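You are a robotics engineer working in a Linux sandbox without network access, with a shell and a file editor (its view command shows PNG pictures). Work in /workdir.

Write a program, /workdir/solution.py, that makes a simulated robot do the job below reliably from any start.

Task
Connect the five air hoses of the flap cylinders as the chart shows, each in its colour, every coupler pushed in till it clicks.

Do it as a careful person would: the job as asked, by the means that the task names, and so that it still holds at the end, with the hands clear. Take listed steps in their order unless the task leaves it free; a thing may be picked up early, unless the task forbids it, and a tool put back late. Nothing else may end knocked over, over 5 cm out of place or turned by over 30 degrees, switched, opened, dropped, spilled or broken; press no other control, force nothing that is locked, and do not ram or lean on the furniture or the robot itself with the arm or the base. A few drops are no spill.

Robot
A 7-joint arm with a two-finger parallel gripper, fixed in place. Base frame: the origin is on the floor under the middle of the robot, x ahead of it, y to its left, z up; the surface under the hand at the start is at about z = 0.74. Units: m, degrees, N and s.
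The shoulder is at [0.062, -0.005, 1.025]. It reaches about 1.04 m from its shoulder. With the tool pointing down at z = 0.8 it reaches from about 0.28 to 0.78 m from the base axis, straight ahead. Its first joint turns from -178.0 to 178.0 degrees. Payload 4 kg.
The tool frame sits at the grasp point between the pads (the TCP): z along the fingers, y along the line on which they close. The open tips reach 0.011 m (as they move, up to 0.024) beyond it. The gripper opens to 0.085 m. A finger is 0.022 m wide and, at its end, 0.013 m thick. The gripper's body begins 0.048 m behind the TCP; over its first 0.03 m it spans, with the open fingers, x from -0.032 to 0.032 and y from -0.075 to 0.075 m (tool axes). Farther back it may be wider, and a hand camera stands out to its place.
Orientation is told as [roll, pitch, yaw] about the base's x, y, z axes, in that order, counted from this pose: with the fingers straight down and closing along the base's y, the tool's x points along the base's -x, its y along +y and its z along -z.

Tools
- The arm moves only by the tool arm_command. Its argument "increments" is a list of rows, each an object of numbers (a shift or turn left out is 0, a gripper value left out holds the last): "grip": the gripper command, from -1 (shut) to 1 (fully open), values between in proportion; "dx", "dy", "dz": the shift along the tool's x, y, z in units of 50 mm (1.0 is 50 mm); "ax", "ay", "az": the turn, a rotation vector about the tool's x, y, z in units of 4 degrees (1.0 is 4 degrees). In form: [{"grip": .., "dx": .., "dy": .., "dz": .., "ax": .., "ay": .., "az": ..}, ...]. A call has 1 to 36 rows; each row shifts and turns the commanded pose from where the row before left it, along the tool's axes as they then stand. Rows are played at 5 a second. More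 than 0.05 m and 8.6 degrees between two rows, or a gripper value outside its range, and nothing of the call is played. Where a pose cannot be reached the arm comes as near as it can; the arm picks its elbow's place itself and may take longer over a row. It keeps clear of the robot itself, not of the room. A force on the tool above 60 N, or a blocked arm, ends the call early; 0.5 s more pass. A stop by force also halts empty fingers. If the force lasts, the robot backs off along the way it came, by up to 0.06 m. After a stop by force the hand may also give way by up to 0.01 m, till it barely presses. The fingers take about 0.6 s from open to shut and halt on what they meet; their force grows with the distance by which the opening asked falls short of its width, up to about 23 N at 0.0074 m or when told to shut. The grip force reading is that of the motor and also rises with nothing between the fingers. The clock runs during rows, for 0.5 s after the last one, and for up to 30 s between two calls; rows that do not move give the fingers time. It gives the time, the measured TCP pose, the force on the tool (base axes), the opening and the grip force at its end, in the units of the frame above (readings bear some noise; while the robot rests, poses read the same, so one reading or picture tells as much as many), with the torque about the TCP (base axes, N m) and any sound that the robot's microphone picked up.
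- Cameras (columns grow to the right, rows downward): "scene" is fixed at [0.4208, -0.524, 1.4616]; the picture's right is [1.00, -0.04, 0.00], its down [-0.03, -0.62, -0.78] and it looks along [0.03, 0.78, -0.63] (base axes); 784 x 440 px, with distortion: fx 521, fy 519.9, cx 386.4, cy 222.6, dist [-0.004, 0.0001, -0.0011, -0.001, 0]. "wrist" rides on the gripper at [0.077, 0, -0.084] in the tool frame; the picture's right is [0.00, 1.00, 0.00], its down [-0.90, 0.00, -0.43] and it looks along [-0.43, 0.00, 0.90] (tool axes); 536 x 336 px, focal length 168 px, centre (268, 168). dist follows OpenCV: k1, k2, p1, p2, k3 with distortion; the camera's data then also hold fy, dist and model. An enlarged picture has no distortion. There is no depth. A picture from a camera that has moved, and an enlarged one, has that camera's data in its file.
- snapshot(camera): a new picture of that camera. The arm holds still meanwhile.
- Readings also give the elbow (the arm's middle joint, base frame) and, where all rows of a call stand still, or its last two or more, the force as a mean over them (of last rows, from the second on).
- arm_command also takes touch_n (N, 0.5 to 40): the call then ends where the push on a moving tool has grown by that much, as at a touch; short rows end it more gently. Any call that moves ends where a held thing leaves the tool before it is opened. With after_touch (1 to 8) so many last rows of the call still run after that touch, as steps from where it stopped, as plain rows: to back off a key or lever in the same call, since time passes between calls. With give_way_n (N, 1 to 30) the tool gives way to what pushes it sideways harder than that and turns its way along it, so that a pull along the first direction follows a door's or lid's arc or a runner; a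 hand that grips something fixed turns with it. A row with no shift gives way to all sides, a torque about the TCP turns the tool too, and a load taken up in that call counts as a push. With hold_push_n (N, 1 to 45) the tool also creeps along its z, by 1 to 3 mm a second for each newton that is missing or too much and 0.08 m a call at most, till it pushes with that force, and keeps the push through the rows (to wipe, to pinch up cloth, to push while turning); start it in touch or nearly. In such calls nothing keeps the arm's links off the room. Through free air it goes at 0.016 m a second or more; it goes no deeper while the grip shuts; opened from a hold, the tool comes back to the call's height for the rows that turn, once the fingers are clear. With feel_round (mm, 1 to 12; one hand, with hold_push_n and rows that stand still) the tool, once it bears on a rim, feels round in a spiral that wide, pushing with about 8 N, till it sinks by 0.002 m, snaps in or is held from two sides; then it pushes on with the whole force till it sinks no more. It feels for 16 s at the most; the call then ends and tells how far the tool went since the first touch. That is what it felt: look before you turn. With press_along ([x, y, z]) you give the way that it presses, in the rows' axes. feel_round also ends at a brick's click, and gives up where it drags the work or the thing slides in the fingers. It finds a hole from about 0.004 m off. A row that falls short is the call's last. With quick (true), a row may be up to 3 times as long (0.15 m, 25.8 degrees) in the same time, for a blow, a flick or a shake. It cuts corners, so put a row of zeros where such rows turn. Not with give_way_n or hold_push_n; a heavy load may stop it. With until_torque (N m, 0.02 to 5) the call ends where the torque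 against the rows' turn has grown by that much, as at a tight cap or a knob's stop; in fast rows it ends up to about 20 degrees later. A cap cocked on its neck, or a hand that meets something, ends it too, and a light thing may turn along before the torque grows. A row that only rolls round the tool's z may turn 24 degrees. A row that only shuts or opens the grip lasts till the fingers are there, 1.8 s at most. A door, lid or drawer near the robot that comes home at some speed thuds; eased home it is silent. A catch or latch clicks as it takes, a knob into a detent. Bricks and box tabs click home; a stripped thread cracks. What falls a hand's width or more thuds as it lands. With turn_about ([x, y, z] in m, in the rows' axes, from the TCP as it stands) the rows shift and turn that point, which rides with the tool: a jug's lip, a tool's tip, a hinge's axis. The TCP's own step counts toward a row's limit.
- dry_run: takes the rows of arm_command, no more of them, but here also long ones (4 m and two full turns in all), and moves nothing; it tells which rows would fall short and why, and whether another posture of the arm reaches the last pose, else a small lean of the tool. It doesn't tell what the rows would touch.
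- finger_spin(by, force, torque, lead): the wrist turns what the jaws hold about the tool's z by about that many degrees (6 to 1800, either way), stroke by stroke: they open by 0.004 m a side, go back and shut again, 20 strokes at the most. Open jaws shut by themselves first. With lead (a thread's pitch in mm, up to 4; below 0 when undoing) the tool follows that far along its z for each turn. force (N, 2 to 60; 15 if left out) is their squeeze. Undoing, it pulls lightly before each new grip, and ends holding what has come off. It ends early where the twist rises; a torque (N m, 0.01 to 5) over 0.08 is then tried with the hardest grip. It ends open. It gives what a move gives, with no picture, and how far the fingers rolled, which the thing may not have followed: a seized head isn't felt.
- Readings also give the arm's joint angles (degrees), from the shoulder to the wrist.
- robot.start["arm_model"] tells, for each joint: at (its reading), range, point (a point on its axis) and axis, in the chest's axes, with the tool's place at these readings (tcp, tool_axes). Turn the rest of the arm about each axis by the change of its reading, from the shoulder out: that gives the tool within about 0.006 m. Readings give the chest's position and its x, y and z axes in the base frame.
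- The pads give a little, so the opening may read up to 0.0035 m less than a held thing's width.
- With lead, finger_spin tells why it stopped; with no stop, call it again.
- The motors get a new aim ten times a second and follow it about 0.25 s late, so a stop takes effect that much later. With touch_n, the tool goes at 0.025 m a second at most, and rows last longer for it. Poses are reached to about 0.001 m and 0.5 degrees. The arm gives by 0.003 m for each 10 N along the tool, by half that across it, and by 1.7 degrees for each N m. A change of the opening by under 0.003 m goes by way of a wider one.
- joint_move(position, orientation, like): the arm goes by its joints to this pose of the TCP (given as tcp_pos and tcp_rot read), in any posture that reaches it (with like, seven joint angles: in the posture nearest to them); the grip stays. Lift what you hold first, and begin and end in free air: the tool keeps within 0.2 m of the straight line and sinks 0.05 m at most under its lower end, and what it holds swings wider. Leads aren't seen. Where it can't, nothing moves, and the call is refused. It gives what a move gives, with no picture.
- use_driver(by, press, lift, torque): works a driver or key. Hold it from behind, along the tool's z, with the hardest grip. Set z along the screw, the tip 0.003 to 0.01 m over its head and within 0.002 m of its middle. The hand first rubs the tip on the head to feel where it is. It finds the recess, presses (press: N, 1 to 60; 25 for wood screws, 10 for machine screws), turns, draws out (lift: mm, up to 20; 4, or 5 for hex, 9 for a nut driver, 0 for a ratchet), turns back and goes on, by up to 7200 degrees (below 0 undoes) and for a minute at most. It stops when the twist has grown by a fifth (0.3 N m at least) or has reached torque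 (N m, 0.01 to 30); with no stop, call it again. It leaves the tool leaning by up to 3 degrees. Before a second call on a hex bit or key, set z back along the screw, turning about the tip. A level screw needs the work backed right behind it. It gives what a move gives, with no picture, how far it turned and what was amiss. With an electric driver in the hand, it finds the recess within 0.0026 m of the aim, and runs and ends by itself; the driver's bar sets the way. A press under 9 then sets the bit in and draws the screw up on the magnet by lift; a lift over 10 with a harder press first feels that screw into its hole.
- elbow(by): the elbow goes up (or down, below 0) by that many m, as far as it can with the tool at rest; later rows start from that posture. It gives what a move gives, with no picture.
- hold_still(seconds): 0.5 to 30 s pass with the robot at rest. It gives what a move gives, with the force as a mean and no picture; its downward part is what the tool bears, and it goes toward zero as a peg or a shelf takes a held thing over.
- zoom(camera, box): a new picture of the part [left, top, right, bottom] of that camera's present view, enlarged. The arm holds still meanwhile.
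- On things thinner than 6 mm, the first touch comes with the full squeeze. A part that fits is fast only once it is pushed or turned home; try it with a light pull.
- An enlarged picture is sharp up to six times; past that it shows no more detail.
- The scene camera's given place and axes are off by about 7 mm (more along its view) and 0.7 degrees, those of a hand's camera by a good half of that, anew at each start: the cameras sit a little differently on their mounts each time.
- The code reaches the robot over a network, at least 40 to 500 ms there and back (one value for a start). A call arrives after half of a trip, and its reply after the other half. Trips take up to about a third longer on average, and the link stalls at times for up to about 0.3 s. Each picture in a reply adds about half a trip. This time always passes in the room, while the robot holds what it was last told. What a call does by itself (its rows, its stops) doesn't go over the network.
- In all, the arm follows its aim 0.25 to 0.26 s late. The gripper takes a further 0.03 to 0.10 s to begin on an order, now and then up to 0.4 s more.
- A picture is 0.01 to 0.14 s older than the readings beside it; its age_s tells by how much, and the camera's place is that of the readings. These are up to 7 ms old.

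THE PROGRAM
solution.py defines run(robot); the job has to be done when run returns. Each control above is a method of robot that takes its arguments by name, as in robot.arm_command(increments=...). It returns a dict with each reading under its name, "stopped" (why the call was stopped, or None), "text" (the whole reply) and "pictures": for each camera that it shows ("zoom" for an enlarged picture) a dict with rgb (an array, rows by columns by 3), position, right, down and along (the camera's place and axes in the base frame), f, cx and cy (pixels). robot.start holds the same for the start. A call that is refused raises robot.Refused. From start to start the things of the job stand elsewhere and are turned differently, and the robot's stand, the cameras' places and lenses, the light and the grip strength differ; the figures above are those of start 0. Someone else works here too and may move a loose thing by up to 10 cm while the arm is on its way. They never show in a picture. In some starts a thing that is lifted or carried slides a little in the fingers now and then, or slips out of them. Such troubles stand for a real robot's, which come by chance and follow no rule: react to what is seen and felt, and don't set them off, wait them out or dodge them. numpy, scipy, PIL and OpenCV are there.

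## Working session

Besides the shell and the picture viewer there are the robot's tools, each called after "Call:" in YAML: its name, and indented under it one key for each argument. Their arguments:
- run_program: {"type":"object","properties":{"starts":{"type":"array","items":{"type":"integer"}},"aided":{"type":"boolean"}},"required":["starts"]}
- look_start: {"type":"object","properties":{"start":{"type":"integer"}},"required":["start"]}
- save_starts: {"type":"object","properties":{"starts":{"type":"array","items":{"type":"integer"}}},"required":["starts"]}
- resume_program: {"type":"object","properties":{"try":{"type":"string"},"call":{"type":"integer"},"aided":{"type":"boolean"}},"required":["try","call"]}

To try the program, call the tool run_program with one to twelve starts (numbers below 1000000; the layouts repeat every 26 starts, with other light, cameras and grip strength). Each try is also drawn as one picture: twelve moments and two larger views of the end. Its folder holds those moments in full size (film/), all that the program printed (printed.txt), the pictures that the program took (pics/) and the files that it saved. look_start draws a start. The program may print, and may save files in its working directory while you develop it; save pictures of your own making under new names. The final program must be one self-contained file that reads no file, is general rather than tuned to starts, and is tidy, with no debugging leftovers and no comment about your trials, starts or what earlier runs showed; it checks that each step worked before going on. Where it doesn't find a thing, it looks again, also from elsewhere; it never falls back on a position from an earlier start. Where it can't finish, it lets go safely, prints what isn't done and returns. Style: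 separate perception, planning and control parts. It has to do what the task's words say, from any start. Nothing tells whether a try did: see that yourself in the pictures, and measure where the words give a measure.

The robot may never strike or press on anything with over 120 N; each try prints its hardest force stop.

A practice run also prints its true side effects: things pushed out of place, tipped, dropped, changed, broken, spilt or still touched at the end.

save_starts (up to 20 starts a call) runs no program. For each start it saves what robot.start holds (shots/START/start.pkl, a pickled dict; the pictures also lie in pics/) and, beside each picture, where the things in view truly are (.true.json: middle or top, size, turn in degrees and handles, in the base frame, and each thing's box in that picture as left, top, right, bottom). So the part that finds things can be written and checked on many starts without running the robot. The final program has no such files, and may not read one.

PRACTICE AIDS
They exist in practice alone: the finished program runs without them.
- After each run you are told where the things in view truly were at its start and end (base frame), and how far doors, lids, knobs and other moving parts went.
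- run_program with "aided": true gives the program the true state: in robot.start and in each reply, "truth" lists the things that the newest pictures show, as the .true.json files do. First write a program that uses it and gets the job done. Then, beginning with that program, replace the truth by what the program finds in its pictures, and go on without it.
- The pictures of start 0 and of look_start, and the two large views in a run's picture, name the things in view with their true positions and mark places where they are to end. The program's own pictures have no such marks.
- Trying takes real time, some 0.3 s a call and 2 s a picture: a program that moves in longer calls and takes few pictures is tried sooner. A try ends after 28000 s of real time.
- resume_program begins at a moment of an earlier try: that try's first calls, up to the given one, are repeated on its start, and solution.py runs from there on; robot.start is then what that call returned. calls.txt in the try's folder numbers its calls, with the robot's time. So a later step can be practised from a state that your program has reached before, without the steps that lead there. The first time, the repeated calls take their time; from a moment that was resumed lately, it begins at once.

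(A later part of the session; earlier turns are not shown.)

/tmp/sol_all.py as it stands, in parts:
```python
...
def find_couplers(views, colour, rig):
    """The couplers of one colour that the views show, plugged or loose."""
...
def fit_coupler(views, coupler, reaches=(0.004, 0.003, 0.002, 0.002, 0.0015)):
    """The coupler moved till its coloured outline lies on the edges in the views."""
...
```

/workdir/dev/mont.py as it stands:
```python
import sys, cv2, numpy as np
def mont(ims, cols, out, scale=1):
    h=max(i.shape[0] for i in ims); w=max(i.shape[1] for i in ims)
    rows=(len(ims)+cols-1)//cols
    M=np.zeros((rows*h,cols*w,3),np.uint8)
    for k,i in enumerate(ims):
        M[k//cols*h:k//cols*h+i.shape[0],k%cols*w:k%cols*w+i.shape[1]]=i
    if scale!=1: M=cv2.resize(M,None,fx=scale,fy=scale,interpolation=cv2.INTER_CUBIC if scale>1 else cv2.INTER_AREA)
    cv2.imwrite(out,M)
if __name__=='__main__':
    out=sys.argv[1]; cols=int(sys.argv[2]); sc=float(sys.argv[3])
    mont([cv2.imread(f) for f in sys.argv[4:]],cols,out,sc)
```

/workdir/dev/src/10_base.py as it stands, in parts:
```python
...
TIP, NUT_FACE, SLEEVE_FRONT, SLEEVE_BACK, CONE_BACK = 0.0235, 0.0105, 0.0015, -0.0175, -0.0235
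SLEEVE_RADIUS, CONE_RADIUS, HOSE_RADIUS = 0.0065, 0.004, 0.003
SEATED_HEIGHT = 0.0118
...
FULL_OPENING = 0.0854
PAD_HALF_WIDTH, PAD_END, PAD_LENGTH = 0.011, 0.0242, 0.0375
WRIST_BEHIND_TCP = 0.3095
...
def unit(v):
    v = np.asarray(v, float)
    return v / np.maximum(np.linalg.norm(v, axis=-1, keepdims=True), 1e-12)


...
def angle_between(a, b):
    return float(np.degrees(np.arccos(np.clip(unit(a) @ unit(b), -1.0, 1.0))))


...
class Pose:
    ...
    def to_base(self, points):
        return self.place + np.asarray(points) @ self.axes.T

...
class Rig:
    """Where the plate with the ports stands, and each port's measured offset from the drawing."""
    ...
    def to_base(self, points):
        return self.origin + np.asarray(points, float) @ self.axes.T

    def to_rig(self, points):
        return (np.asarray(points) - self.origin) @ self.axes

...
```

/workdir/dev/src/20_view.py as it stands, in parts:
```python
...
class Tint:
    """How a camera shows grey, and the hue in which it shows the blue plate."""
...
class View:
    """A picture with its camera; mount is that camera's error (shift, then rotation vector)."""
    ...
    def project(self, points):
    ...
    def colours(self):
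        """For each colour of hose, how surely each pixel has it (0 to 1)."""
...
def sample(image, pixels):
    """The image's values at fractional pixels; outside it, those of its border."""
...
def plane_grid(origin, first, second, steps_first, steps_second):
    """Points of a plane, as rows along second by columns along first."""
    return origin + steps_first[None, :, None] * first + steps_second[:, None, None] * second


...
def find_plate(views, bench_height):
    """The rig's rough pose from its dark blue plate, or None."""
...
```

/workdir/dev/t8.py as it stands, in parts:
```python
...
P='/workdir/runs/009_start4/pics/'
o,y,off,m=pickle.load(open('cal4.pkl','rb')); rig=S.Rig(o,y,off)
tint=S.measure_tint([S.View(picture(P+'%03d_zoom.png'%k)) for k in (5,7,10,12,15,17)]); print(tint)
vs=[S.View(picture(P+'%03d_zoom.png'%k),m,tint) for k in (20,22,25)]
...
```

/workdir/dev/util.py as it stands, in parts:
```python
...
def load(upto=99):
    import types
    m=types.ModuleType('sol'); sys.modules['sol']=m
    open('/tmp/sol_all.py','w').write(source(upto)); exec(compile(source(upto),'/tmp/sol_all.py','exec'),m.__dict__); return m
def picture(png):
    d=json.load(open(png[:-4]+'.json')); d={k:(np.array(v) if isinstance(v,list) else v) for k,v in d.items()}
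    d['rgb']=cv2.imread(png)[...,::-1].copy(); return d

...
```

```bash
cd /workdir/runs; cat $(ls -d * | tail -1)/printed.txt
```

```text
True 31 w 114 err [-0.2 -1.   1.3] clock: 7.1|pos: [0.6147,0.0828,0.8295]|rot: [0.1,25.1,135.1]|force: [-0.2,0.2,0.0]|joint angles: [53.0,52.7,55.9,96.7,-33.3,37.3,-35.9] 3.3
[222, 118, 310, 206] (336, 536, 3) 642.2 275.6 190.9 4.9
True 5 w 101 err [ 0.2 -0.1  1. ] clock: 9.3|pos: [0.5973,0.1015,0.8098]|rot: [0.2,44.9,135.0]|force: [-0.5,0.2,0.3]|joint angles: [71.7,67.5,65.9,105.2,-34.0,24.1,-50.7] 6.3
[237, 118, 297, 206] (336, 536, 3) 642.2 271.8 190.9 7.4
True 10 w 136 err [0.4 0.1 0.3] clock: 12.5|pos: [0.6592,0.04,0.8367]|rot: [-0.1,-15.0,135.2]|force: [-0.3,-0.7,0.1]|joint angles: [11.3,61.4,35.6,51.9,-39.1,87.9,-26.6] 9.1
[224, 102, 312, 222] (336, 536, 3) 470.9 268.0 184.8 10.8
True 15 w 233 err [-0.3 -0.8  0.4] clock: 16.7|pos: [0.6146,0.0231,0.8286]|rot: [0.1,25.2,-135.0]|force: [0.3,0.8,0.0]|joint angles: [-6.8,39.2,2.9,101.3,-44.7,31.9,90.8] 12.7
[223, 133, 311, 189] (336, 536, 3) 1009.2 274.0 210.0 13.8
True 9 w 211 err [-0.4 -0.4  0.4] clock: 19.8|pos: [0.6692,0.0782,0.832]|rot: [0.1,-24.9,-135.2]|force: [-0.1,0.0,-0.9]|joint angles: [17.8,75.9,31.8,18.0,-15.3,108.4,38.7] 15.3
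[223, 141, 311, 181] (336, 536, 3) 1024.5 274.1 210.6 16.8
[133, 51, 401, 271] (336, 536, 3) 256.9 269.5 178.7 18.7
True 16 w 104 err [-0.1  0.1  0.1] clock: 25.8|pos: [0.527,0.0317,0.8153]|rot: [0.0,45.0,135.0]|force: [0.6,-0.2,0.2]|joint angles: [70.3,58.4,60.5,124.4,-41.4,6.2,-37.1] 21.5
True 1 w 104 err [-1.4 -0.6 -0.1] clock: 26.8|pos: [0.5257,0.031,0.7851]|rot: [0.1,45.0,135.1]|force: [-0.1,1.0,-0.1]|joint angles: [67.6,60.8,54.8,124.4,-43.3,1.7,-38.2] 22.8
45 3 0.002 touch at [-0.0005  0.0001  0.0242] model 0.0249 clock: 30.0|pos: [0.5266,0.0317,0.7644]|rot: [0.1,44.9,135.1]|force: [-0.2,-0.1,1.3]|joint angles: [65.6,62.7,51.3,123.8,-44.2,-1.0,-39.2]|stopped in row 13: the force on the tool changed by as much as was asked; the commanded pose now lies on the row's line,as far along as the tool got
True 1 w 104 err [ 0.9 -0.4  0.4] clock: 31.1|pos: [0.528,0.0312,0.7856]|rot: [0.0,44.9,135.0]|force: [0.1,0.3,-0.5]|joint angles: [67.3,60.7,54.9,124.0,-43.1,1.9,-38.1] 25.2
45 5 0.01 touch at [ 0.0008 -0.0003  0.0243] model 0.0249 clock: 33.1|pos: [0.5279,0.0313,0.7645]|rot: [0.1,45.0,135.1]|force: [0.3,0.1,0.4]|joint angles: [65.5,62.7,51.3,123.7,-44.2,-1.0,-39.1]|stopped in row 3: the force on the tool changed by as much as was asked; the commanded pose now lies on the row's line,as far along as the tool got
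True 1 w 104 err [-0.5  0.6 -0.2] clock: 34.2|pos: [0.5266,0.0322,0.785]|rot: [0.0,44.9,135.0]|force: [0.1,0.1,0.3]|joint angles: [67.6,60.8,54.9,124.2,-43.3,1.9,-38.2] 27.6
True 2 w 110 err [-0.3  0.5  0.7] clock: 35.4|pos: [0.5268,0.0321,0.8159]|rot: [-0.2,35.3,135.0]|force: [-1.0,0.8,0.4]|joint angles: [62.4,49.9,56.7,121.8,-37.5,12.0,-32.5] 28.4
True 1 w 110 err [-0.8 -0.   0.7] clock: 36.5|pos: [0.5263,0.0316,0.7859]|rot: [-0.1,35.0,134.9]|force: [-0.3,0.2,0.0]|joint angles: [58.8,52.2,50.7,122.0,-39.7,7.4,-32.6] 29.0
35 3 0.002 touch at [-0.0007 -0.0004  0.0253] model 0.0261 clock: 39.5|pos: [0.5264,0.0312,0.7655]|rot: [0.0,35.0,135.0]|force: [1.2,-0.3,0.5]|joint angles: [56.3,53.9,46.6,121.9,-40.7,4.1,-32.8]|stopped in row 12: the force on the tool changed by as much as was asked; the commanded pose now lies on the row's line,as far along as the tool got
True 1 w 110 err [ 0.6 -0.9  0.5] clock: 40.6|pos: [0.5277,0.0307,0.7857]|rot: [-0.1,35.0,134.9]|force: [-0.1,-0.5,0.2]|joint angles: [58.4,52.1,50.5,121.8,-39.5,7.3,-32.5] 31.8
35 5 0.01 touch at [ 0.0002 -0.0004  0.0254] model 0.0261 clock: 42.5|pos: [0.5273,0.0312,0.7656]|rot: [0.0,35.0,135.0]|force: [0.5,0.1,0.8]|joint angles: [56.3,53.9,46.6,121.8,-40.6,4.2,-32.8]|stopped in row 3: the force on the tool changed by as much as was asked; the commanded pose now lies on the row's line,as far along as the tool got
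True 1 w 110 err [-0.  -0.1 -0.5] clock: 43.6|pos: [0.5271,0.0315,0.7847]|rot: [-0.2,35.0,134.9]|force: [-0.3,0.6,0.0]|joint angles: [58.5,52.2,50.4,121.9,-39.6,7.2,-32.6] 34.0
True 7 w 131 err [ 0.9  0.2 -0.5] clock: 45.9|pos: [0.528,0.0318,0.8147]|rot: [-0.3,0.0,135.0]|force: [-0.2,0.2,0.7]|joint angles: [28.5,42.2,39.0,101.3,-34.4,48.7,-18.3] 35.1
True 1 w 131 err [-0.3  0.5 -0.1] clock: 47.0|pos: [0.5268,0.0321,0.7851]|rot: [-0.2,0.0,135.0]|force: [-0.1,0.2,-0.2]|joint angles: [27.0,45.0,36.5,102.5,-36.8,44.8,-16.5] 35.7
0 3 0.002 touch at [0.0002 0.0007 0.0233] model 0.0242 clock: 50.1|pos: [0.5273,0.0323,0.7635]|rot: [-0.2,0.0,135.0]|force: [0.3,-0.8,0.9]|joint angles: [25.9,47.1,34.6,102.9,-38.5,42.2,-15.3]|stopped in row 13: the force on the tool changed by as much as was asked; the commanded pose now lies on the row's line,as far along as the tool got
True 1 w 131 err [ 0.4 -0.7 -0.3] clock: 51.2|pos: [0.5275,0.0309,0.7849]|rot: [-0.3,0.1,135.0]|force: [0.5,0.6,0.5]|joint angles: [26.7,44.9,36.1,102.5,-36.6,44.6,-16.6] 38.4
0 5 0.01 touch at [-0.0003 -0.0001  0.0233] model 0.0242 clock: 53.2|pos: [0.5268,0.0315,0.7635]|rot: [-0.1,0.0,135.0]|force: [-0.1,0.3,0.9]|joint angles: [25.6,47.0,34.3,103.0,-38.1,42.0,-15.5]|stopped in row 3: the force on the tool changed by as much as was asked; the commanded pose now lies on the row's line,as far along as the tool got
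True 1 w 131 err [ 0.6 -0.5 -0.1] clock: 54.3|pos: [0.5277,0.0311,0.7851]|rot: [0.0,-0.1,135.0]|force: [-0.1,0.7,-0.4]|joint angles: [26.5,45.0,35.9,102.1,-36.0,44.9,-17.2] 39.9
True 13 w 57 err [1.3 0.5 0.9] clock: 57.7|pos: [0.5957,0.2619,0.9306]|rot: [-0.4,-45.0,65.2]|force: [0.9,0.1,0.5]|joint angles: [26.3,34.7,26.9,104.1,-81.3,52.0,-62.0] 41.5
True 2 w 57 err [ 1.   1.  -0.5] clock: 59.0|pos: [0.5954,0.2624,0.8792]|rot: [-0.4,-45.0,65.2]|force: [0.5,0.4,0.6]|joint angles: [25.2,40.4,25.4,106.3,-89.3,51.3,-52.4] 42.8
  still [ 1.13  1.01 -0.22] [-0.12 -0.26 -0.06]
  still [ 1.03  1.01 -0.32] [-0.21 -0.21 -0.06]
  still [ 1.03  1.01 -0.32] [-0.21 -0.21 -0.06]
  still [ 1.13  1.01 -0.32] [-0.21 -0.21 -0.06]
  still [ 1.13  1.01 -0.32] [-0.21 -0.21 -0.06]
  step [ 1.23  1.01 -0.32] [-0.21 -0.21 -0.06]
  step [ 1.23  1.21 -0.52] [-0.21 -0.21 -0.06]
  step [ 1.53  1.11 -0.52] [-0.21 -0.21 -0.06]
  step [1.63 1.11 0.18] [-0.21 -0.21 -0.06]
  step [1.53 0.61 0.08] [-0.21 -0.21 -0.06]
  step [ 1.63  0.41 -0.12] [-0.21 -0.21 -0.06]
  step [ 2.03 -0.49 -0.12] [-0.12 -0.26 -0.06]
  step [ 1.63  0.51 -0.42] [-0.21 -0.21 -0.06]
  fix [-0.47 -0.09  0.68] [-0.21 -0.21 -0.06]
  fix [ 0.03 -0.09 -0.22] [-0.21 -0.21 -0.06]
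  fix [ 0.03 -0.09 -0.12] [-0.21 -0.21 -0.06]
  fix [ 0.03 -0.09 -0.12] [-0.21 -0.21 -0.06]
  fix [ 0.03 -0.09 -0.12] [-0.21 -0.21 -0.06]
  fix [ 0.03 -0.09 -0.12] [-0.21 -0.21 -0.06]
True 1 w 57 err [ 1.   0.2 -0.2] clock: 79.8|pos: [0.5954,0.2616,0.8635]|rot: [-0.4,-44.9,65.2]|force: [0.2,0.2,0.5]|joint angles: [24.6,42.1,24.6,106.8,-91.5,51.1,-49.5] 56.3
  slow [ 0.73  0.11 -0.82] clock: 82.1|pos: [0.5951,0.2615,0.8589]|rot: [-0.4,-44.9,65.2]|force: [-0.1,0.3,0.7]|joint angles: [24.5,42.6,24.4,107.0,-92.2,51.1,-48.7]
  slow [ 0.73  0.31 -1.42] clock: 84.3|pos: [0.5951,0.2617,0.8543]|rot: [-0.4,-44.9,65.2]|force: [0.8,-0.4,0.2]|joint angles: [24.3,43.2,24.2,107.1,-92.9,51.0,-47.9]
  slow [ 1.13  0.61 -1.82] clock: 86.7|pos: [0.5955,0.262,0.8499]|rot: [-0.4,-45.0,65.2]|force: [0.0,0.4,-0.1]|joint angles: [24.2,43.8,24.0,107.1,-93.5,51.0,-47.1]
  slow [ 1.13  0.41 -2.62] clock: 89.0|pos: [0.5955,0.2618,0.8451]|rot: [-0.4,-44.9,65.2]|force: [-0.3,0.1,-0.3]|joint angles: [24.0,44.3,23.8,107.2,-94.1,50.9,-46.3]
{'stopped': None, 'text': 'every row is in reach', 'every row is in reach': '', 'truth': [{'name': 'air hose', 'centre': [0.149, 0.39, 0.744], 'corners': [[0.26, 0.265, 0.747], [0.26, 0.265, 0.747], [0.031, 0.508, 0.747], [0.031, 0.508, 0.747]], 'top_z': 0.747}, {'name': 'hose coupler', 'centre': [0.016, 0.524, 0.747], 'size': [0.014, 0.015, 0.047], 'yaw': 49.0, 'tilt': 90, 'foot_top_z': [0.74, 0.754]}, {'name': 'hose coupler', 'centre': [0.276, 0.248, 0.747], 'size': [0.014, 0.015, 0.047], 'yaw': -139.0, 'tilt': 90, 'foot_top_z': [0.74, 0.754]}, {'name': 'air hose', 'centre': [0.16, 0.496, 0.744], 'corners': [[0.039, 0.611, 0.747], [0.274, 0.374, 0.747], [0.274, 0.374, 0.747], [0.039, 0.611, 0.747]], 'top_z': 0.747}, {'name': 'hose coupler', 'centre': [0.023, 0.627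, 0.747], 'size': [0.014, 0.015, 0.047], 'yaw': 51.0, 'tilt': 90, 'foot_top_z': [0.74, 0.754]}, {'name': 'hose coupler', 'centre': [0.29, 0.358, 0.747], 'size': [0.014, 0.015, 0.047], 'yaw': -140.0, 'tilt': 90, 'foot_top_z': [0.74, 0.754]}, {'name': 'air hose', 'centre': [0.326, 0.401, 0.744], 'corners': [[0.198, 0.509, 0.747], [0.447, 0.287, 0.747], [0.447, 0.287, 0.747], [0.198, 0.509, 0.747]], 'top_z': 0.747}, {'name': 'hose coupler', 'centre': [0.181, 0.524, 0.747], 'size': [0.014, 0.015, 0.047], 'yaw': 50.0, 'tilt': 90, 'foot_top_z': [0.74, 0.754]}, {'name': 'hose coupler', 'centre': [0.464, 0.272, 0.747], 'size': [0.014, 0.015, 0.047], 'yaw': -133.0, 'tilt': 90, 'foot_top_z': [0.74, 0.754]}, {'name': 'air hose', 'centre': [0.571, 0.126, 0.749], 'corners': [[0.674, -0.001, 0.747], [0.674, -0.001, 0.747], [0.51, 0.277, 0.753], [0.51, 0.277, 0.753]], 'top_z': 0.755}, {'name': 'hose coupler', 'centre': [0.505, 0.298, 0.753], 'size': [0.014, 0.015, 0.047], 'yaw': -163.0, 'tilt': 92, 'foot_top_z': [0.743, 0.763]}, {'name': 'hose coupler', 'centre': [0.691, -0.016, 0.747], 'size': [0.014, 0.015, 0.047], 'yaw': 43.0, 'tilt': 92, 'foot_top_z': [0.737, 0.758]}, {'name': 'air hose', 'centre': [0.502, 0.179, 0.744], 'corners': [[0.371, 0.282, 0.747], [0.627, 0.068, 0.747], [0.627, 0.068, 0.747], [0.371, 0.282, 0.747]], 'top_z': 0.747}, {'name': 'hose coupler', 'centre': [0.354, 0.297, 0.747], 'size': [0.014, 0.015, 0.047], 'yaw': 47.0, 'tilt': 90, 'foot_top_z': [0.74, 0.754]}, {'name': 'hose coupler', 'centre': [0.644, 0.054, 0.747], 'size': [0.014, 0.015, 0.047], 'yaw': -131.0, 'tilt': 90, 'foot_top_z': [0.74, 0.754]}, {'name': 'hose chart', 'centre': [0.773, 0.477, 0.873], 'size': [0.42, 0.193, 0.265], 'yaw': -46.0, 'tilt': 0, 'foot_top_z': [0.74, 1.005]}], 'pictures': {}}
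{'stopped': None, 'text': 'every row is in reach', 'every row is in reach': '', 'truth': [{'name': 'air hose', 'centre': [0.149, 0.39, 0.744], 'corners': [[0.26, 0.265, 0.747], [0.26, 0.265, 0.747], [0.031, 0.508, 0.747], [0.031, 0.508, 0.747]], 'top_z': 0.747}, {'name': 'hose coupler', 'centre': [0.016, 0.524, 0.747], 'size': [0.014, 0.015, 0.047], 'yaw': 49.0, 'tilt': 90, 'foot_top_z': [0.74, 0.754]}, {'name': 'hose coupler', 'centre': [0.276, 0.248, 0.747], 'size': [0.014, 0.015, 0.047], 'yaw': -139.0, 'tilt': 90, 'foot_top_z': [0.74, 0.754]}, {'name': 'air hose', 'centre': [0.16, 0.496, 0.744], 'corners': [[0.039, 0.611, 0.747], [0.274, 0.374, 0.747], [0.274, 0.374, 0.747], [0.039, 0.611, 0.747]], 'top_z': 0.747}, {'name': 'hose coupler', 'centre': [0.023, 0.627, 0.747], 'size': [0.014, 0.015, 0.047], 'yaw': 51.0, 'tilt': 90, 'foot_top_z': [0.74, 0.754]}, {'name': 'hose coupler', 'centre': [0.29, 0.358, 0.747], 'size': [0.014, 0.015, 0.047], 'yaw': -140.0, 'tilt': 90, 'foot_top_z': [0.74, 0.754]}, {'name': 'air hose', 'centre': [0.326, 0.401, 0.744], 'corners': [[0.198, 0.509, 0.747], [0.447, 0.287, 0.747], [0.447, 0.287, 0.747], [0.198, 0.509, 0.747]], 'top_z': 0.747}, {'name': 'hose coupler', 'centre': [0.181, 0.524, 0.747], 'size': [0.014, 0.015, 0.047], 'yaw': 50.0, 'tilt': 90, 'foot_top_z': [0.74, 0.754]}, {'name': 'hose coupler', 'centre': [0.464, 0.272, 0.747], 'size': [0.014, 0.015, 0.047], 'yaw': -133.0, 'tilt': 90, 'foot_top_z': [0.74, 0.754]}, {'name': 'air hose', 'centre': [0.571, 0.126, 0.749], 'corners': [[0.674, -0.001, 0.747], [0.674, -0.001, 0.747], [0.51, 0.277, 0.753], [0.51, 0.277, 0.753]], 'top_z': 0.755}, {'name': 'hose coupler', 'centre': [0.505, 0.298, 0.753], 'size': [0.014, 0.015, 0.047], 'yaw': -163.0, 'tilt': 92, 'foot_top_z': [0.743, 0.763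]}, {'name': 'hose coupler', 'centre': [0.691, -0.016, 0.747], 'size': [0.014, 0.015, 0.047], 'yaw': 43.0, 'tilt': 92, 'foot_top_z': [0.737, 0.758]}, {'name': 'air hose', 'centre': [0.502, 0.179, 0.744], 'corners': [[0.371, 0.282, 0.747], [0.627, 0.068, 0.747], [0.627, 0.068, 0.747], [0.371, 0.282, 0.747]], 'top_z': 0.747}, {'name': 'hose coupler', 'centre': [0.354, 0.297, 0.747], 'size': [0.014, 0.015, 0.047], 'yaw': 47.0, 'tilt': 90, 'foot_top_z': [0.74, 0.754]}, {'name': 'hose coupler', 'centre': [0.644, 0.054, 0.747], 'size': [0.014, 0.015, 0.047], 'yaw': -131.0, 'tilt': 90, 'foot_top_z': [0.74, 0.754]}, {'name': 'hose chart', 'centre': [0.773, 0.477, 0.873], 'size': [0.42, 0.193, 0.265], 'yaw': -46.0, 'tilt': 0, 'foot_top_z': [0.74, 1.005]}], 'pictures': {}}
clock: 90.6
tcp_pos: [0.5956, 0.2618, 0.8454]
tcp_rot: [-0.4, -44.9, 65.2]
force: [-0.8, 0.2, -0.5]
ft_torque: [-0.03, -0.03, -0.02]
opening: 0.0307
grasp_force: 0.1
joint angles: [20.1, 43.4, 17.7, 107.0, -92.5, 47.1, -46.0]
elbow: [0.335, 0.0931, 1.3305]
out of reach, approached as far as the arm can: row 1
chest position: [0.0, 0.0, 1.0248]
chest axes: [[1.0, 0.0, 0.0], [0.0, 1.0, 0.0], [0.0, 0.0, 1.0]] 65.79763174057007
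```

```bash
cd /workdir/runs/010_start4/pics && ls *zoom.png && python3 ../../../dev/mont.py ../../../dev/a.png 3 1.15 *zoom.png
```

```text
003_zoom.png
005_zoom.png
008_zoom.png
010_zoom.png
013_zoom.png
014_zoom.png
```

View /workdir/dev/a.png

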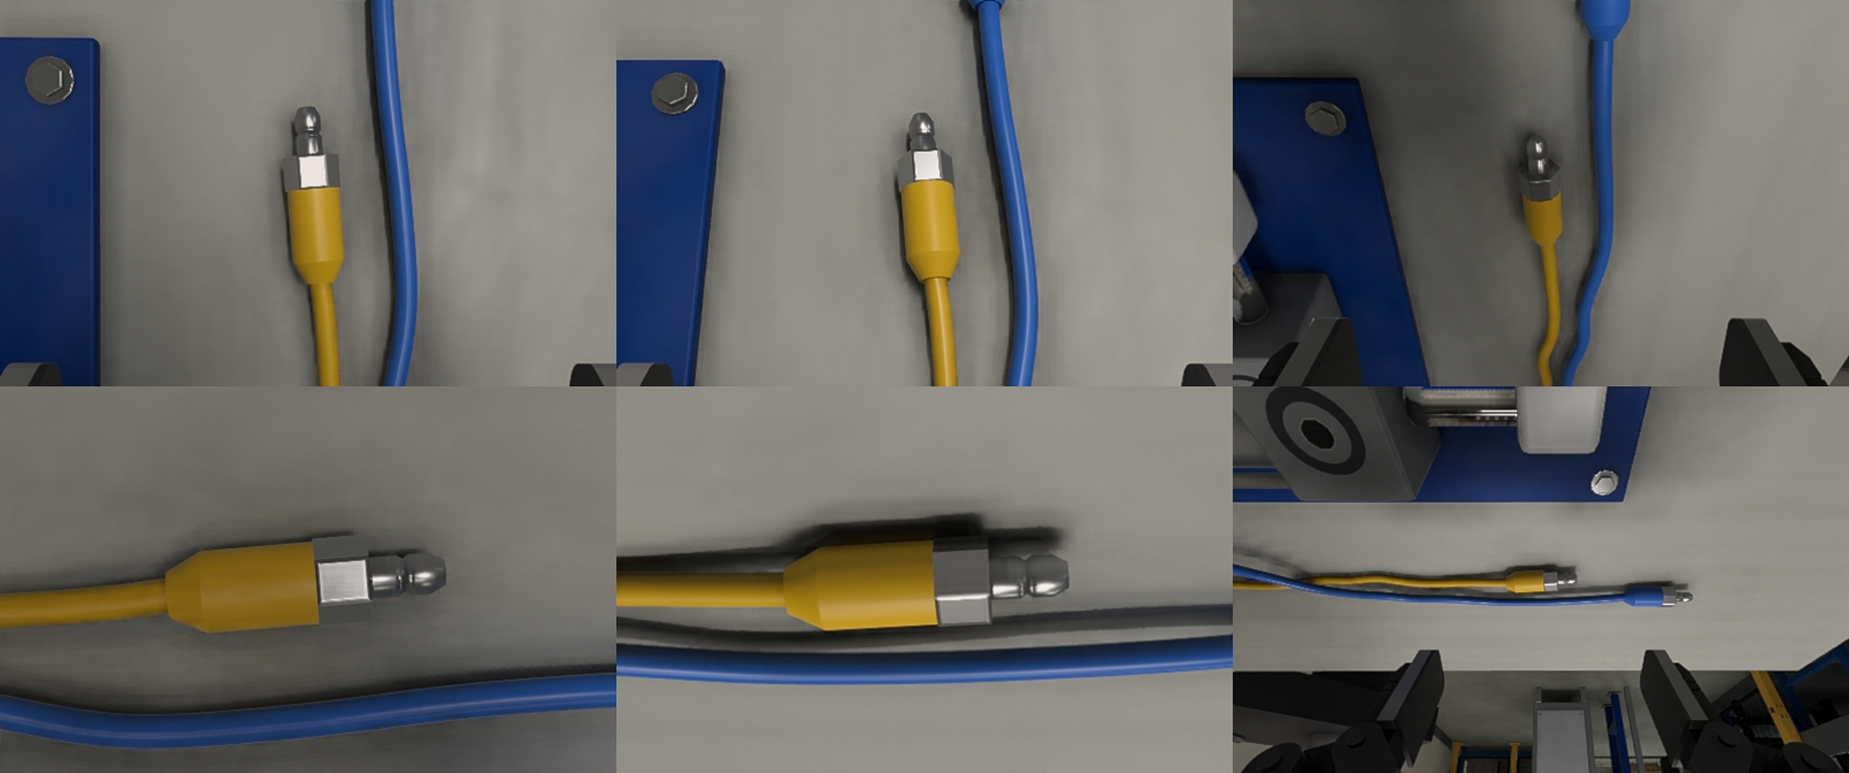

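```bash
cd /workdir/dev && cat > t9.py <<'E'
from util import *
S=load()
P='/workdir/runs/010_start4/pics/'
o,y,off,m=pickle.load(open('cal4.pkl','rb')); rig=S.Rig(o,y,off)
tint=S.Tint(np.array([137.5,134.5,127.]),0.1426)
vs=[S.View(picture(P+'%03d_zoom.png'%k),m,tint) for k in (3,5,8,10,13)]
c=S.find_couplers(vs,'yellow',rig)[0]; print(c.middle,rig.to_rig(c.middle),c.axis@rig.axes,c.score)
for sub in ([0],[1],[3],[4],[0,1],[0,3],[3,4]):
    k=S.fit_coupler([vs[i] for i in sub],c); print(sub,((k.middle-c.middle)@rig.axes*1000).round(2),(k.axis@rig.axes).round(3))
ims=[]
for v in (vs[0],vs[3],vs[4]):
    side=S.unit(np.cross(c.axis,v.place-c.middle)); print(S.angle_between(c.axis,v.place-c.middle))
    ss=np.arange(-30,28,1/30)/1000; rr=np.arange(-9,9,1/30)/1000
    g=S.plane_grid(c.middle,c.axis,side,ss,rr); px=v.project(g).astype(np.float32)
    im=cv2.remap(v.rgb,px,None,cv2.INTER_CUBIC)[...,::-1].clip(0,255); im=(255*(im/255)**0.7).astype(np.uint8).copy()
    for s in range(-30,28,2):
        x=(s+30)*30; cv2.line(im,(x,0),(x,540),(255,255,255) if s%10==0 else (200,200,0),1); cv2.putText(im,str(s),(x+2,12),0,0.45,(0,0,255),1)
    for r in range(-8,9,2): cv2.line(im,(0,(r+9)*30),(1740,(r+9)*30),(200,200,0),1)
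    ims.append(im)
mont(ims,1,'a.png')
E
python3 t9.py
```

```text
[0.64493098 0.05394347 0.74661118] [ 0.36747733 -0.11087188 -0.04311147] [ 0.99565406  0.08819305 -0.02991612] 0.96875
[0] [ 0.97 -0.14 19.21] [0.977 0.083 0.196]
[1] [-4.86 -0.03 11.9 ] [ 0.984  0.074 -0.16 ]
[3] [ 1.18 -0.5  18.26] [0.978 0.077 0.194]
[4] [ 1.35 19.54 16.9 ] [0.944 0.281 0.172]
[0, 1] [-0.38 -0.13  1.66] [ 0.992  0.087 -0.097]
[0, 3] [ 0.9  -0.36 16.2 ] [0.984 0.079 0.16 ]
[3, 4] [-0.16 -0.07 -0.31] [ 0.996  0.082 -0.024]
92.74492862012583
91.81595060470072
87.35969881448452
```

View /workdir/dev/a.png

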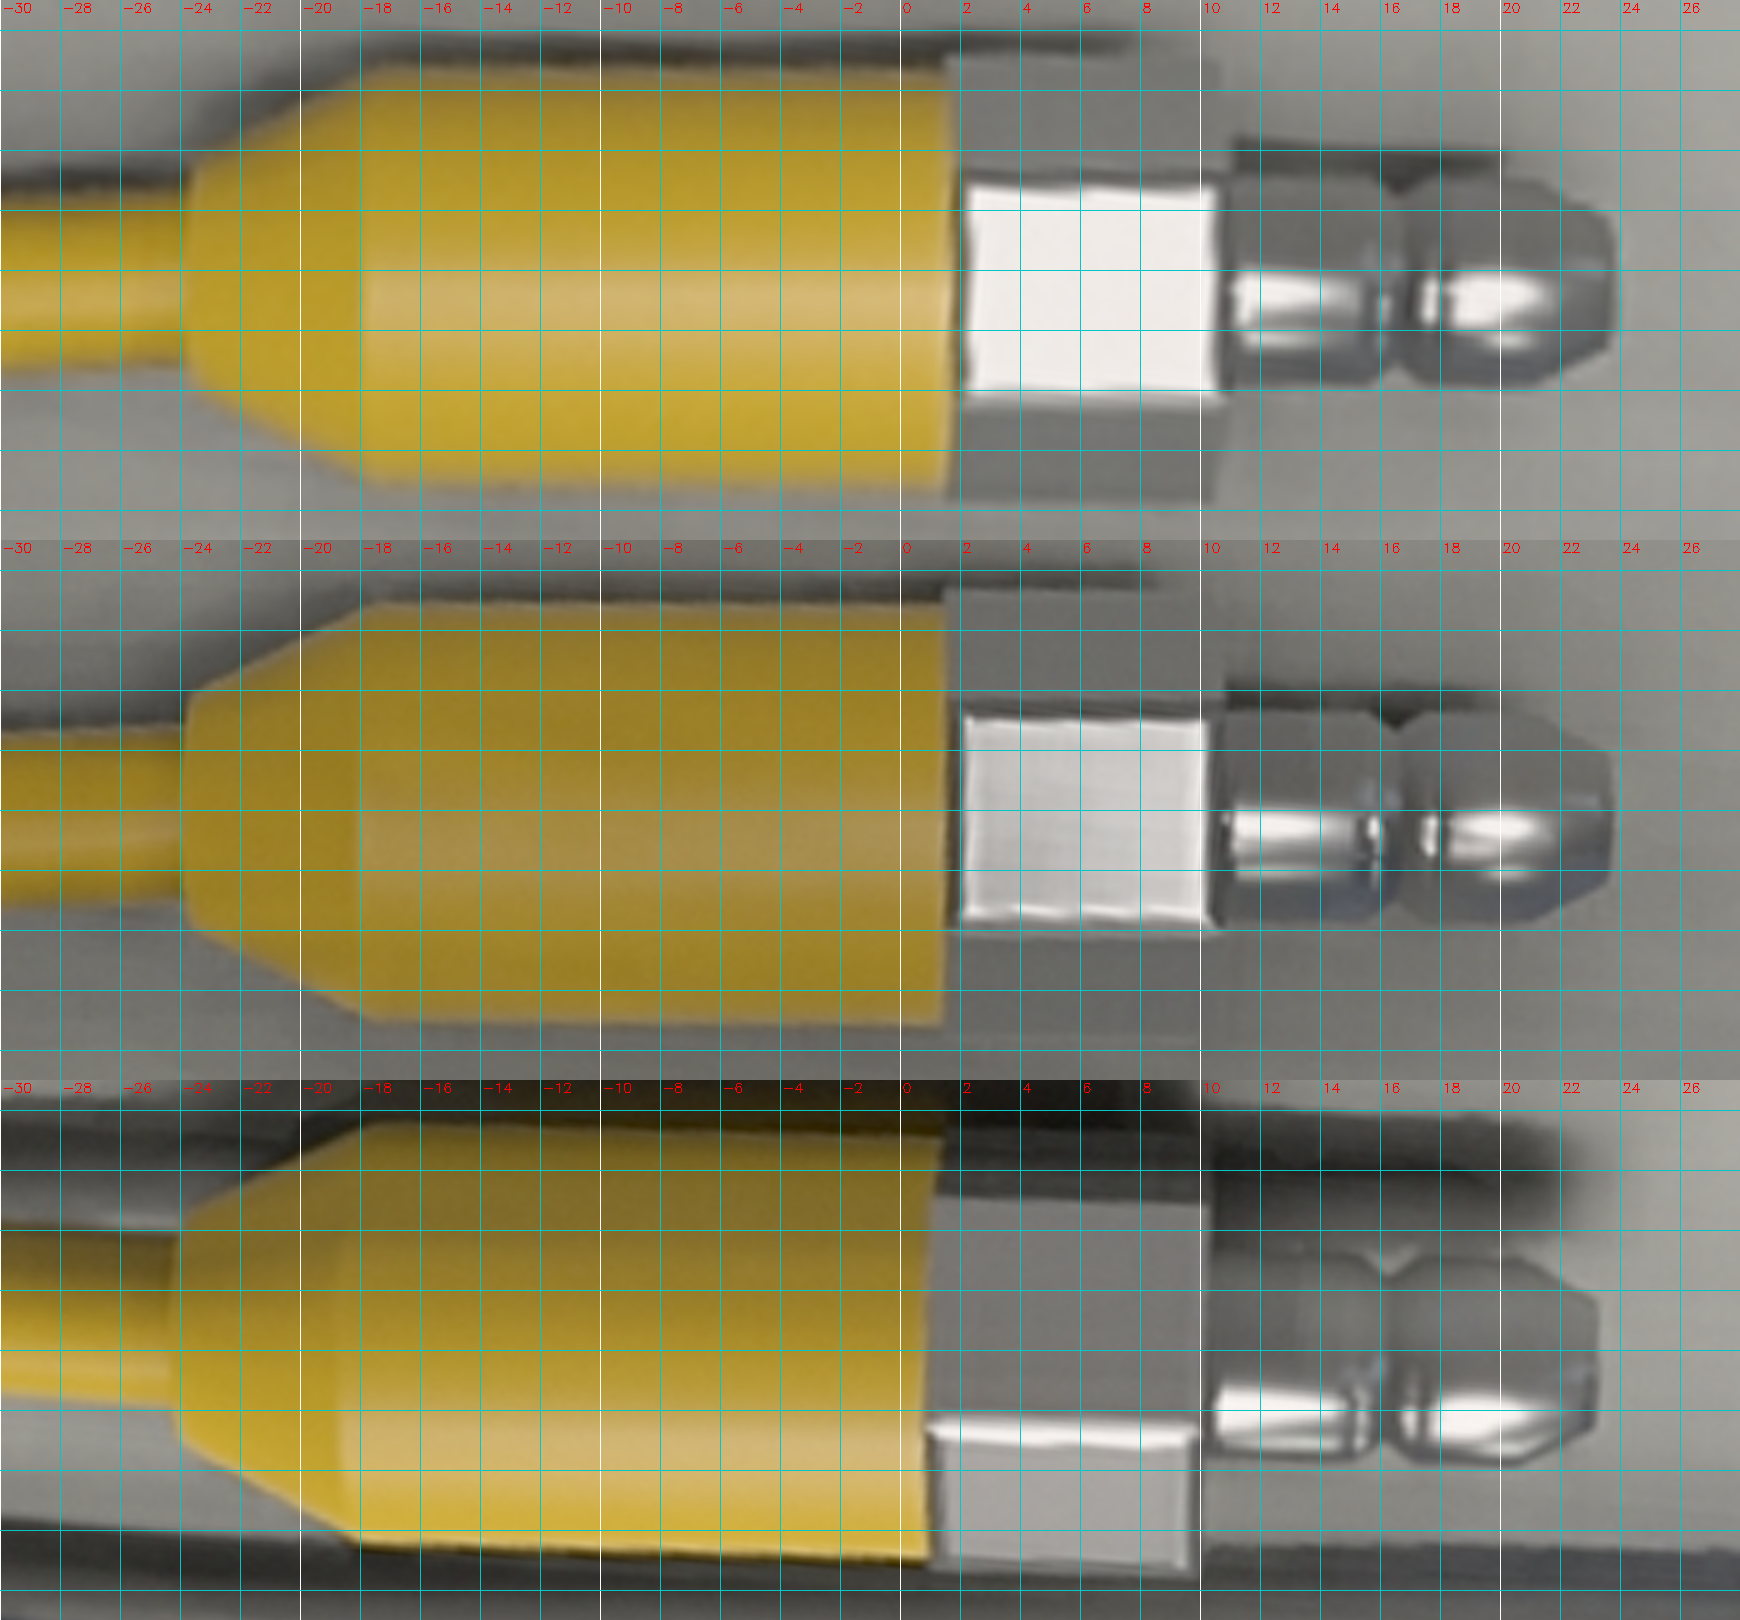

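```bash
cd /workdir/dev && sed -i 's/SLEEVE_RADIUS, CONE_RADIUS, HOSE_RADIUS = 0.0065, 0.004, 0.003/SLEEVE_RADIUS, CONE_RADIUS, HOSE_RADIUS = 0.007, 0.0039, 0.003\nTAPER, NIPPLE_RADIUS, TIP_RADIUS = 0.021, 0.0035, 0.0022/; s/PAD_HALF_WIDTH, PAD_END, PAD_LENGTH = 0.011, 0.0242, 0.0375/PAD_HALF_WIDTH, PAD_END = 0.011, 0.0238/' src/10_base.py && cat > t10.py <<'E'
from util import *
S=load()
o,y,off,m=pickle.load(open('cal4.pkl','rb')); rig=S.Rig(o,y,off)
v=S.View(picture('/workdir/runs/009_start4/pics/002_zoom.png'),m,S.Tint(np.array([137.5,134.5,127.]),0.1426))
up=S.unit(S.UP+S.CHART_LEAN*rig.back)
g=S.plane_grid(rig.to_base([0,S.CHART_FOOT,S.BENCH_Z]),rig.right,up,np.arange(-0.35,0.4,0.001),np.arange(0.32,-0.02,-0.001))
mont([cv2.resize(v.rgb[...,::-1].astype(np.uint8),None,fx=1.4,fy=1.4),S.sample(v.rgb,v.project(g))[...,::-1].astype(np.uint8),(np.dstack([S.sample(v.colours[c],v.project(g)) for c in ('blue','yellow','red')])*255).astype(np.uint8)],2,'a.png')
for s in range(26):
    d=pickle.load(open(f'/workdir/shots/{s}/start.pkl','rb')); r=S.find_plate([S.View(d['pictures']['scene'])],0.74)
    P=np.array(d['arm_model']['point'])+d['chest position']
    ch=[x for f in glob.glob(f'/workdir/shots/{s}/pics/*.true.json') for x in json.load(open(f)) if x['name']=='hose chart']
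    print(s,P[0].round(3),P[1].round(3),'sh rig',r.to_rig(P[1]).round(2),d['tcp_pos'],d['tcp_rot'],[round(a) for a in d['joint angles']],r.to_rig(ch[0]['centre']).round(2) if ch else None)
print(d['arm_model'])
E
python3 t10.py
```

```text
Traceback (most recent call last):
  File "/workdir/dev/t10.py", line 11, in <module>
    ch=[x for f in glob.glob(f'/workdir/shots/{s}/pics/*.true.json') for x in json.load(open(f)) if x['name']=='hose chart']
                                                                                                    ~^^^^^^^^
TypeError: string indices must be integers, not 'str'
```

View /workdir/dev/a.png

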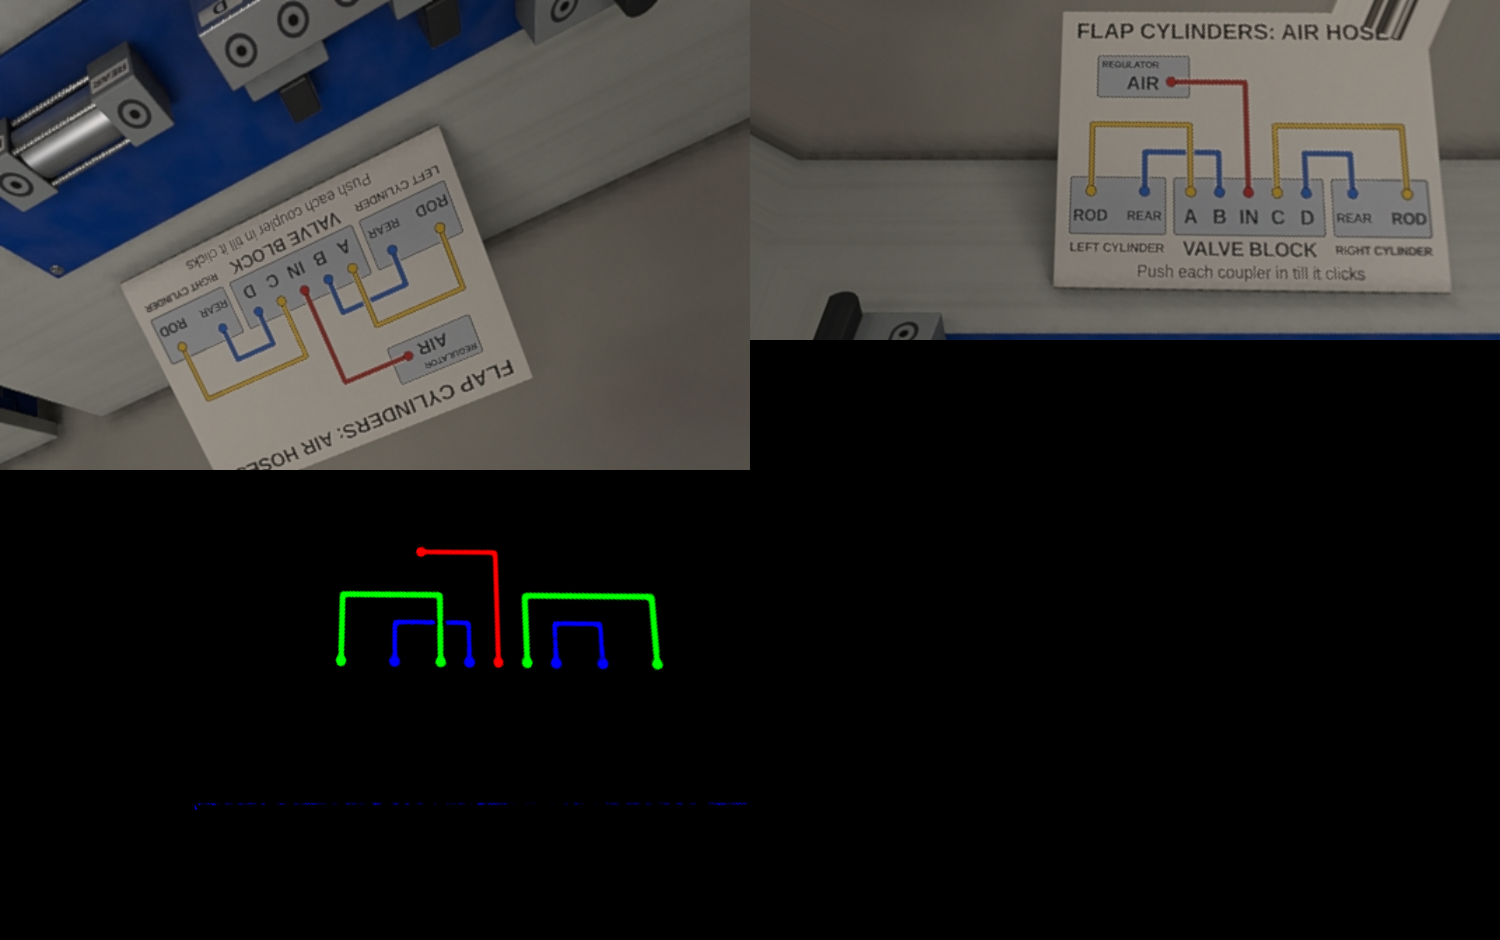

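```bash
cd /workdir/dev && sed -i "s/for x in json.load(open(f)) if/for x in json.load(open(f))['things'] if/" t10.py && python3 t10.py
```

```text
0 [ 0.06  -0.     0.896] [ 0.062 -0.005  1.025] sh rig [-0.06 -0.63  0.24] [0.4643, 0.2827, 1.0278] [0.0, 0.0, 0.0] [27, 27, -13, 76, 6, 78, 140] [0.14 0.24 0.08]
1 [ 0.06  -0.     0.896] [0.064 0.003 1.025] sh rig [-0.01 -0.58  0.24] [0.4599, -0.0021, 1.0786] [0.0, 0.0, 0.0] [128, -45, 77, 88, 44, 100, 135] None
2 [0.06  0.    0.896] [ 0.058 -0.005  1.025] sh rig [-0.09 -0.56  0.24] [0.5421, 0.0376, 1.0084] [0.0, 0.0, 0.0] [-26, 35, -53, 79, 28, 80, 153] None
3 [ 0.06  -0.     0.896] [ 0.061 -0.005  1.025] sh rig [-0.16 -0.62  0.24] [0.4539, -0.0725, 1.0452] [0.0, 0.0, 0.0] [14, 14, 32, 92, -8, 76, -161] None
4 [0.06  0.    0.896] [ 6.500e-02 -1.000e-03  1.025e+00] sh rig [-0.01 -0.53  0.24] [0.1674, 0.4204, 0.9988] [0.0, 0.0, 0.0] [75, 20, -1, 92, 0, 69, 104] None
5 [0.06  0.    0.896] [ 0.064 -0.003  1.025] sh rig [-0.12 -0.51  0.24] [0.3152, 0.3347, 1.0969] [0.0, 0.0, 0.0] [53, 15, 1, 80, 0, 85, 128] None
6 [ 0.06  -0.     0.897] [ 0.062 -0.005  1.025] sh rig [-0.02 -0.6   0.24] [0.5382, -0.0748, 1.024] [0.0, 0.0, 0.0] [16, 28, 42, 79, -19, 79, -155] None
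7 [ 0.06  -0.     0.896] [ 0.057 -0.004  1.025] sh rig [-0.1  -0.67  0.24] [0.4546, 0.0428, 1.075] [0.0, 0.0, 0.0] [-39, 24, -68, 86, 22, 85, 151] None
8 [ 0.06  -0.     0.896] [0.064 0.003 1.025] sh rig [-0.22 -0.56  0.24] [0.4566, -0.0527, 1.0413] [0.0, 0.0, 0.0] [120, -48, 78, 94, 47, 96, 139] None
9 [0.06  0.    0.896] [ 0.065 -0.002  1.025] sh rig [-0.16 -0.62  0.24] [0.2641, 0.3863, 1.0862] [0.0, 0.0, 0.0] [64, 17, 2, 79, -1, 84, 119] None
10 [0.06  0.    0.896] [ 0.058 -0.005  1.025] sh rig [-0.1  -0.6   0.24] [0.4387, 0.1375, 1.037] [0.0, 0.0, 0.0] [-22, 24, -61, 91, 22, 78, 138] None
11 [0.06  0.    0.896] [ 0.064 -0.003  1.025] sh rig [-0.09 -0.62  0.24] [0.4361, -0.018, 1.0869] [0.0, -0.1, 0.0] [57, 31, 98, 91, -31, 93, -140] None
12 [ 0.06  -0.     0.896] [ 0.065 -0.002  1.025] sh rig [-0.18 -0.51  0.24] [0.2444, 0.3895, 1.0302] [0.0, 0.0, 0.0] [65, 18, 0, 88, 0, 74, 116] None
13 [0.06  0.    0.896] [ 0.065 -0.003  1.025] sh rig [-0.03 -0.66  0.24] [0.2534, 0.3721, 0.9998] [0.1, 0.0, 0.0] [61, 18, -2, 94, 1, 68, 117] None
14 [ 0.06  -0.     0.896] [ 0.062 -0.005  1.025] sh rig [-0.12 -0.64  0.24] [0.3616, 0.2328, 1.0152] [0.0, 0.0, 0.0] [23, 13, -18, 98, 4, 69, 138] None
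15 [ 0.06  -0.     0.896] [ 0.065 -0.002  1.025] sh rig [-0.06 -0.61  0.24] [0.2075, 0.3138, 1.1068] [0.0, 0.0, 0.0] [65, 5, 0, 90, 0, 85, 115] None
16 [0.06  0.    0.896] [ 0.061 -0.005  1.025] sh rig [-0.2  -0.58  0.24] [0.5235, -0.1585, 1.0123] [0.0, 0.0, 0.0] [6, 30, 42, 80, -20, 78, -144] None
17 [0.06  0.    0.896] [ 0.06  -0.005  1.025] sh rig [-0.2  -0.52  0.24] [0.4346, -0.1489, 1.0858] [0.0, 0.0, 0.0] [-2, 13, 26, 86, -6, 83, -152] None
18 [0.06  0.    0.896] [ 0.064 -0.004  1.025] sh rig [-0.07 -0.63  0.24] [0.341, 0.2852, 1.0265] [0.0, 0.0, 0.0] [41, 14, -6, 94, 2, 72, 133] None
19 [ 0.06  -0.     0.896] [ 0.062 -0.005  1.025] sh rig [ 0.   -0.58  0.24] [0.4531, 0.2867, 1.0115] [0.0, 0.0, 0.0] [28, 27, -13, 79, 6, 75, 139] [0.02 0.26 0.08]
20 [ 0.06  -0.     0.896] [ 0.06  -0.006  1.025] sh rig [-0.16 -0.57  0.24] [0.5085, 0.1915, 0.9992] [0.0, 0.0, 0.0] [0, 32, -38, 80, 20, 75, 141] [0.12 0.29 0.08]
21 [0.06  0.    0.896] [0.064 0.003 1.025] sh rig [-0.14 -0.57  0.24] [0.4601, 0.0121, 1.0209] [0.0, -0.1, 0.0] [128, -42, 87, 97, 42, 87, 135] None
22 [ 0.06  -0.     0.896] [ 0.064 -0.004  1.025] sh rig [-0.09 -0.62  0.24] [0.3551, 0.292, 1.0913] [0.1, 0.0, 0.0] [43, 14, -2, 82, 0, 84, 135] None
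23 [0.06  0.    0.896] [ 0.056 -0.004  1.025] sh rig [-0.16 -0.63  0.24] [0.4832, 0.0203, 1.0] [0.0, 0.0, 0.0] [-43, 46, -87, 92, 46, 86, 134] None
24 [0.06  0.    0.896] [ 0.063 -0.004  1.025] sh rig [-0.13 -0.51  0.24] [0.3368, 0.2508, 1.0688] [0.0, 0.0, 0.0] [35, 9, -8, 92, 1, 79, 136] None
25 [0.06  0.    0.896] [ 0.064 -0.003  1.025] sh rig [-0.11 -0.53  0.24] [0.299, 0.3356, 1.0651] [0.0, 0.0, 0.0] [54, 14, 0, 86, 0, 79, 126] None
{'at': [54.29, 14.16, -0.05, 86.51, -0.02, 79.31, 125.66], 'range': [[-175.0, 175.0], [-126.0, 126.0], [-175.0, 175.0], [2.0, 145.0], [-175.0, 175.0], [-117.0, 117.0], [-175.0, 175.0]], 'point': [[0.06, 0.0, -0.1284], [0.0644, -0.0031, 0.0], [0.0996, 0.0349, 0.204], [0.1244, 0.0804, 0.408], [0.2387, 0.2506, 0.3694], [0.2993, 0.3352, 0.3498], [0.2991, 0.3354, 0.1823]], 'axis': [[0.0, 0.0, 1.0], [-0.8119, 0.5837, 0.0], [-0.1428, -0.1986, -0.9696], [-0.8124, 0.5831, 0.0002], [-0.573, -0.7984, 0.1852], [-0.8124, 0.5832, 0.0005], [0.0003, -0.0005, 1.0]], 'slides': [False, False, False, False, False, False, False], 'tcp': [0.299, 0.3355, 0.0403], 'tool_axes': [[-1.0, 0.0002, 0.0003], [0.0002, 1.0, 0.0005], [-0.0003, 0.0005, -1.0]]}
```

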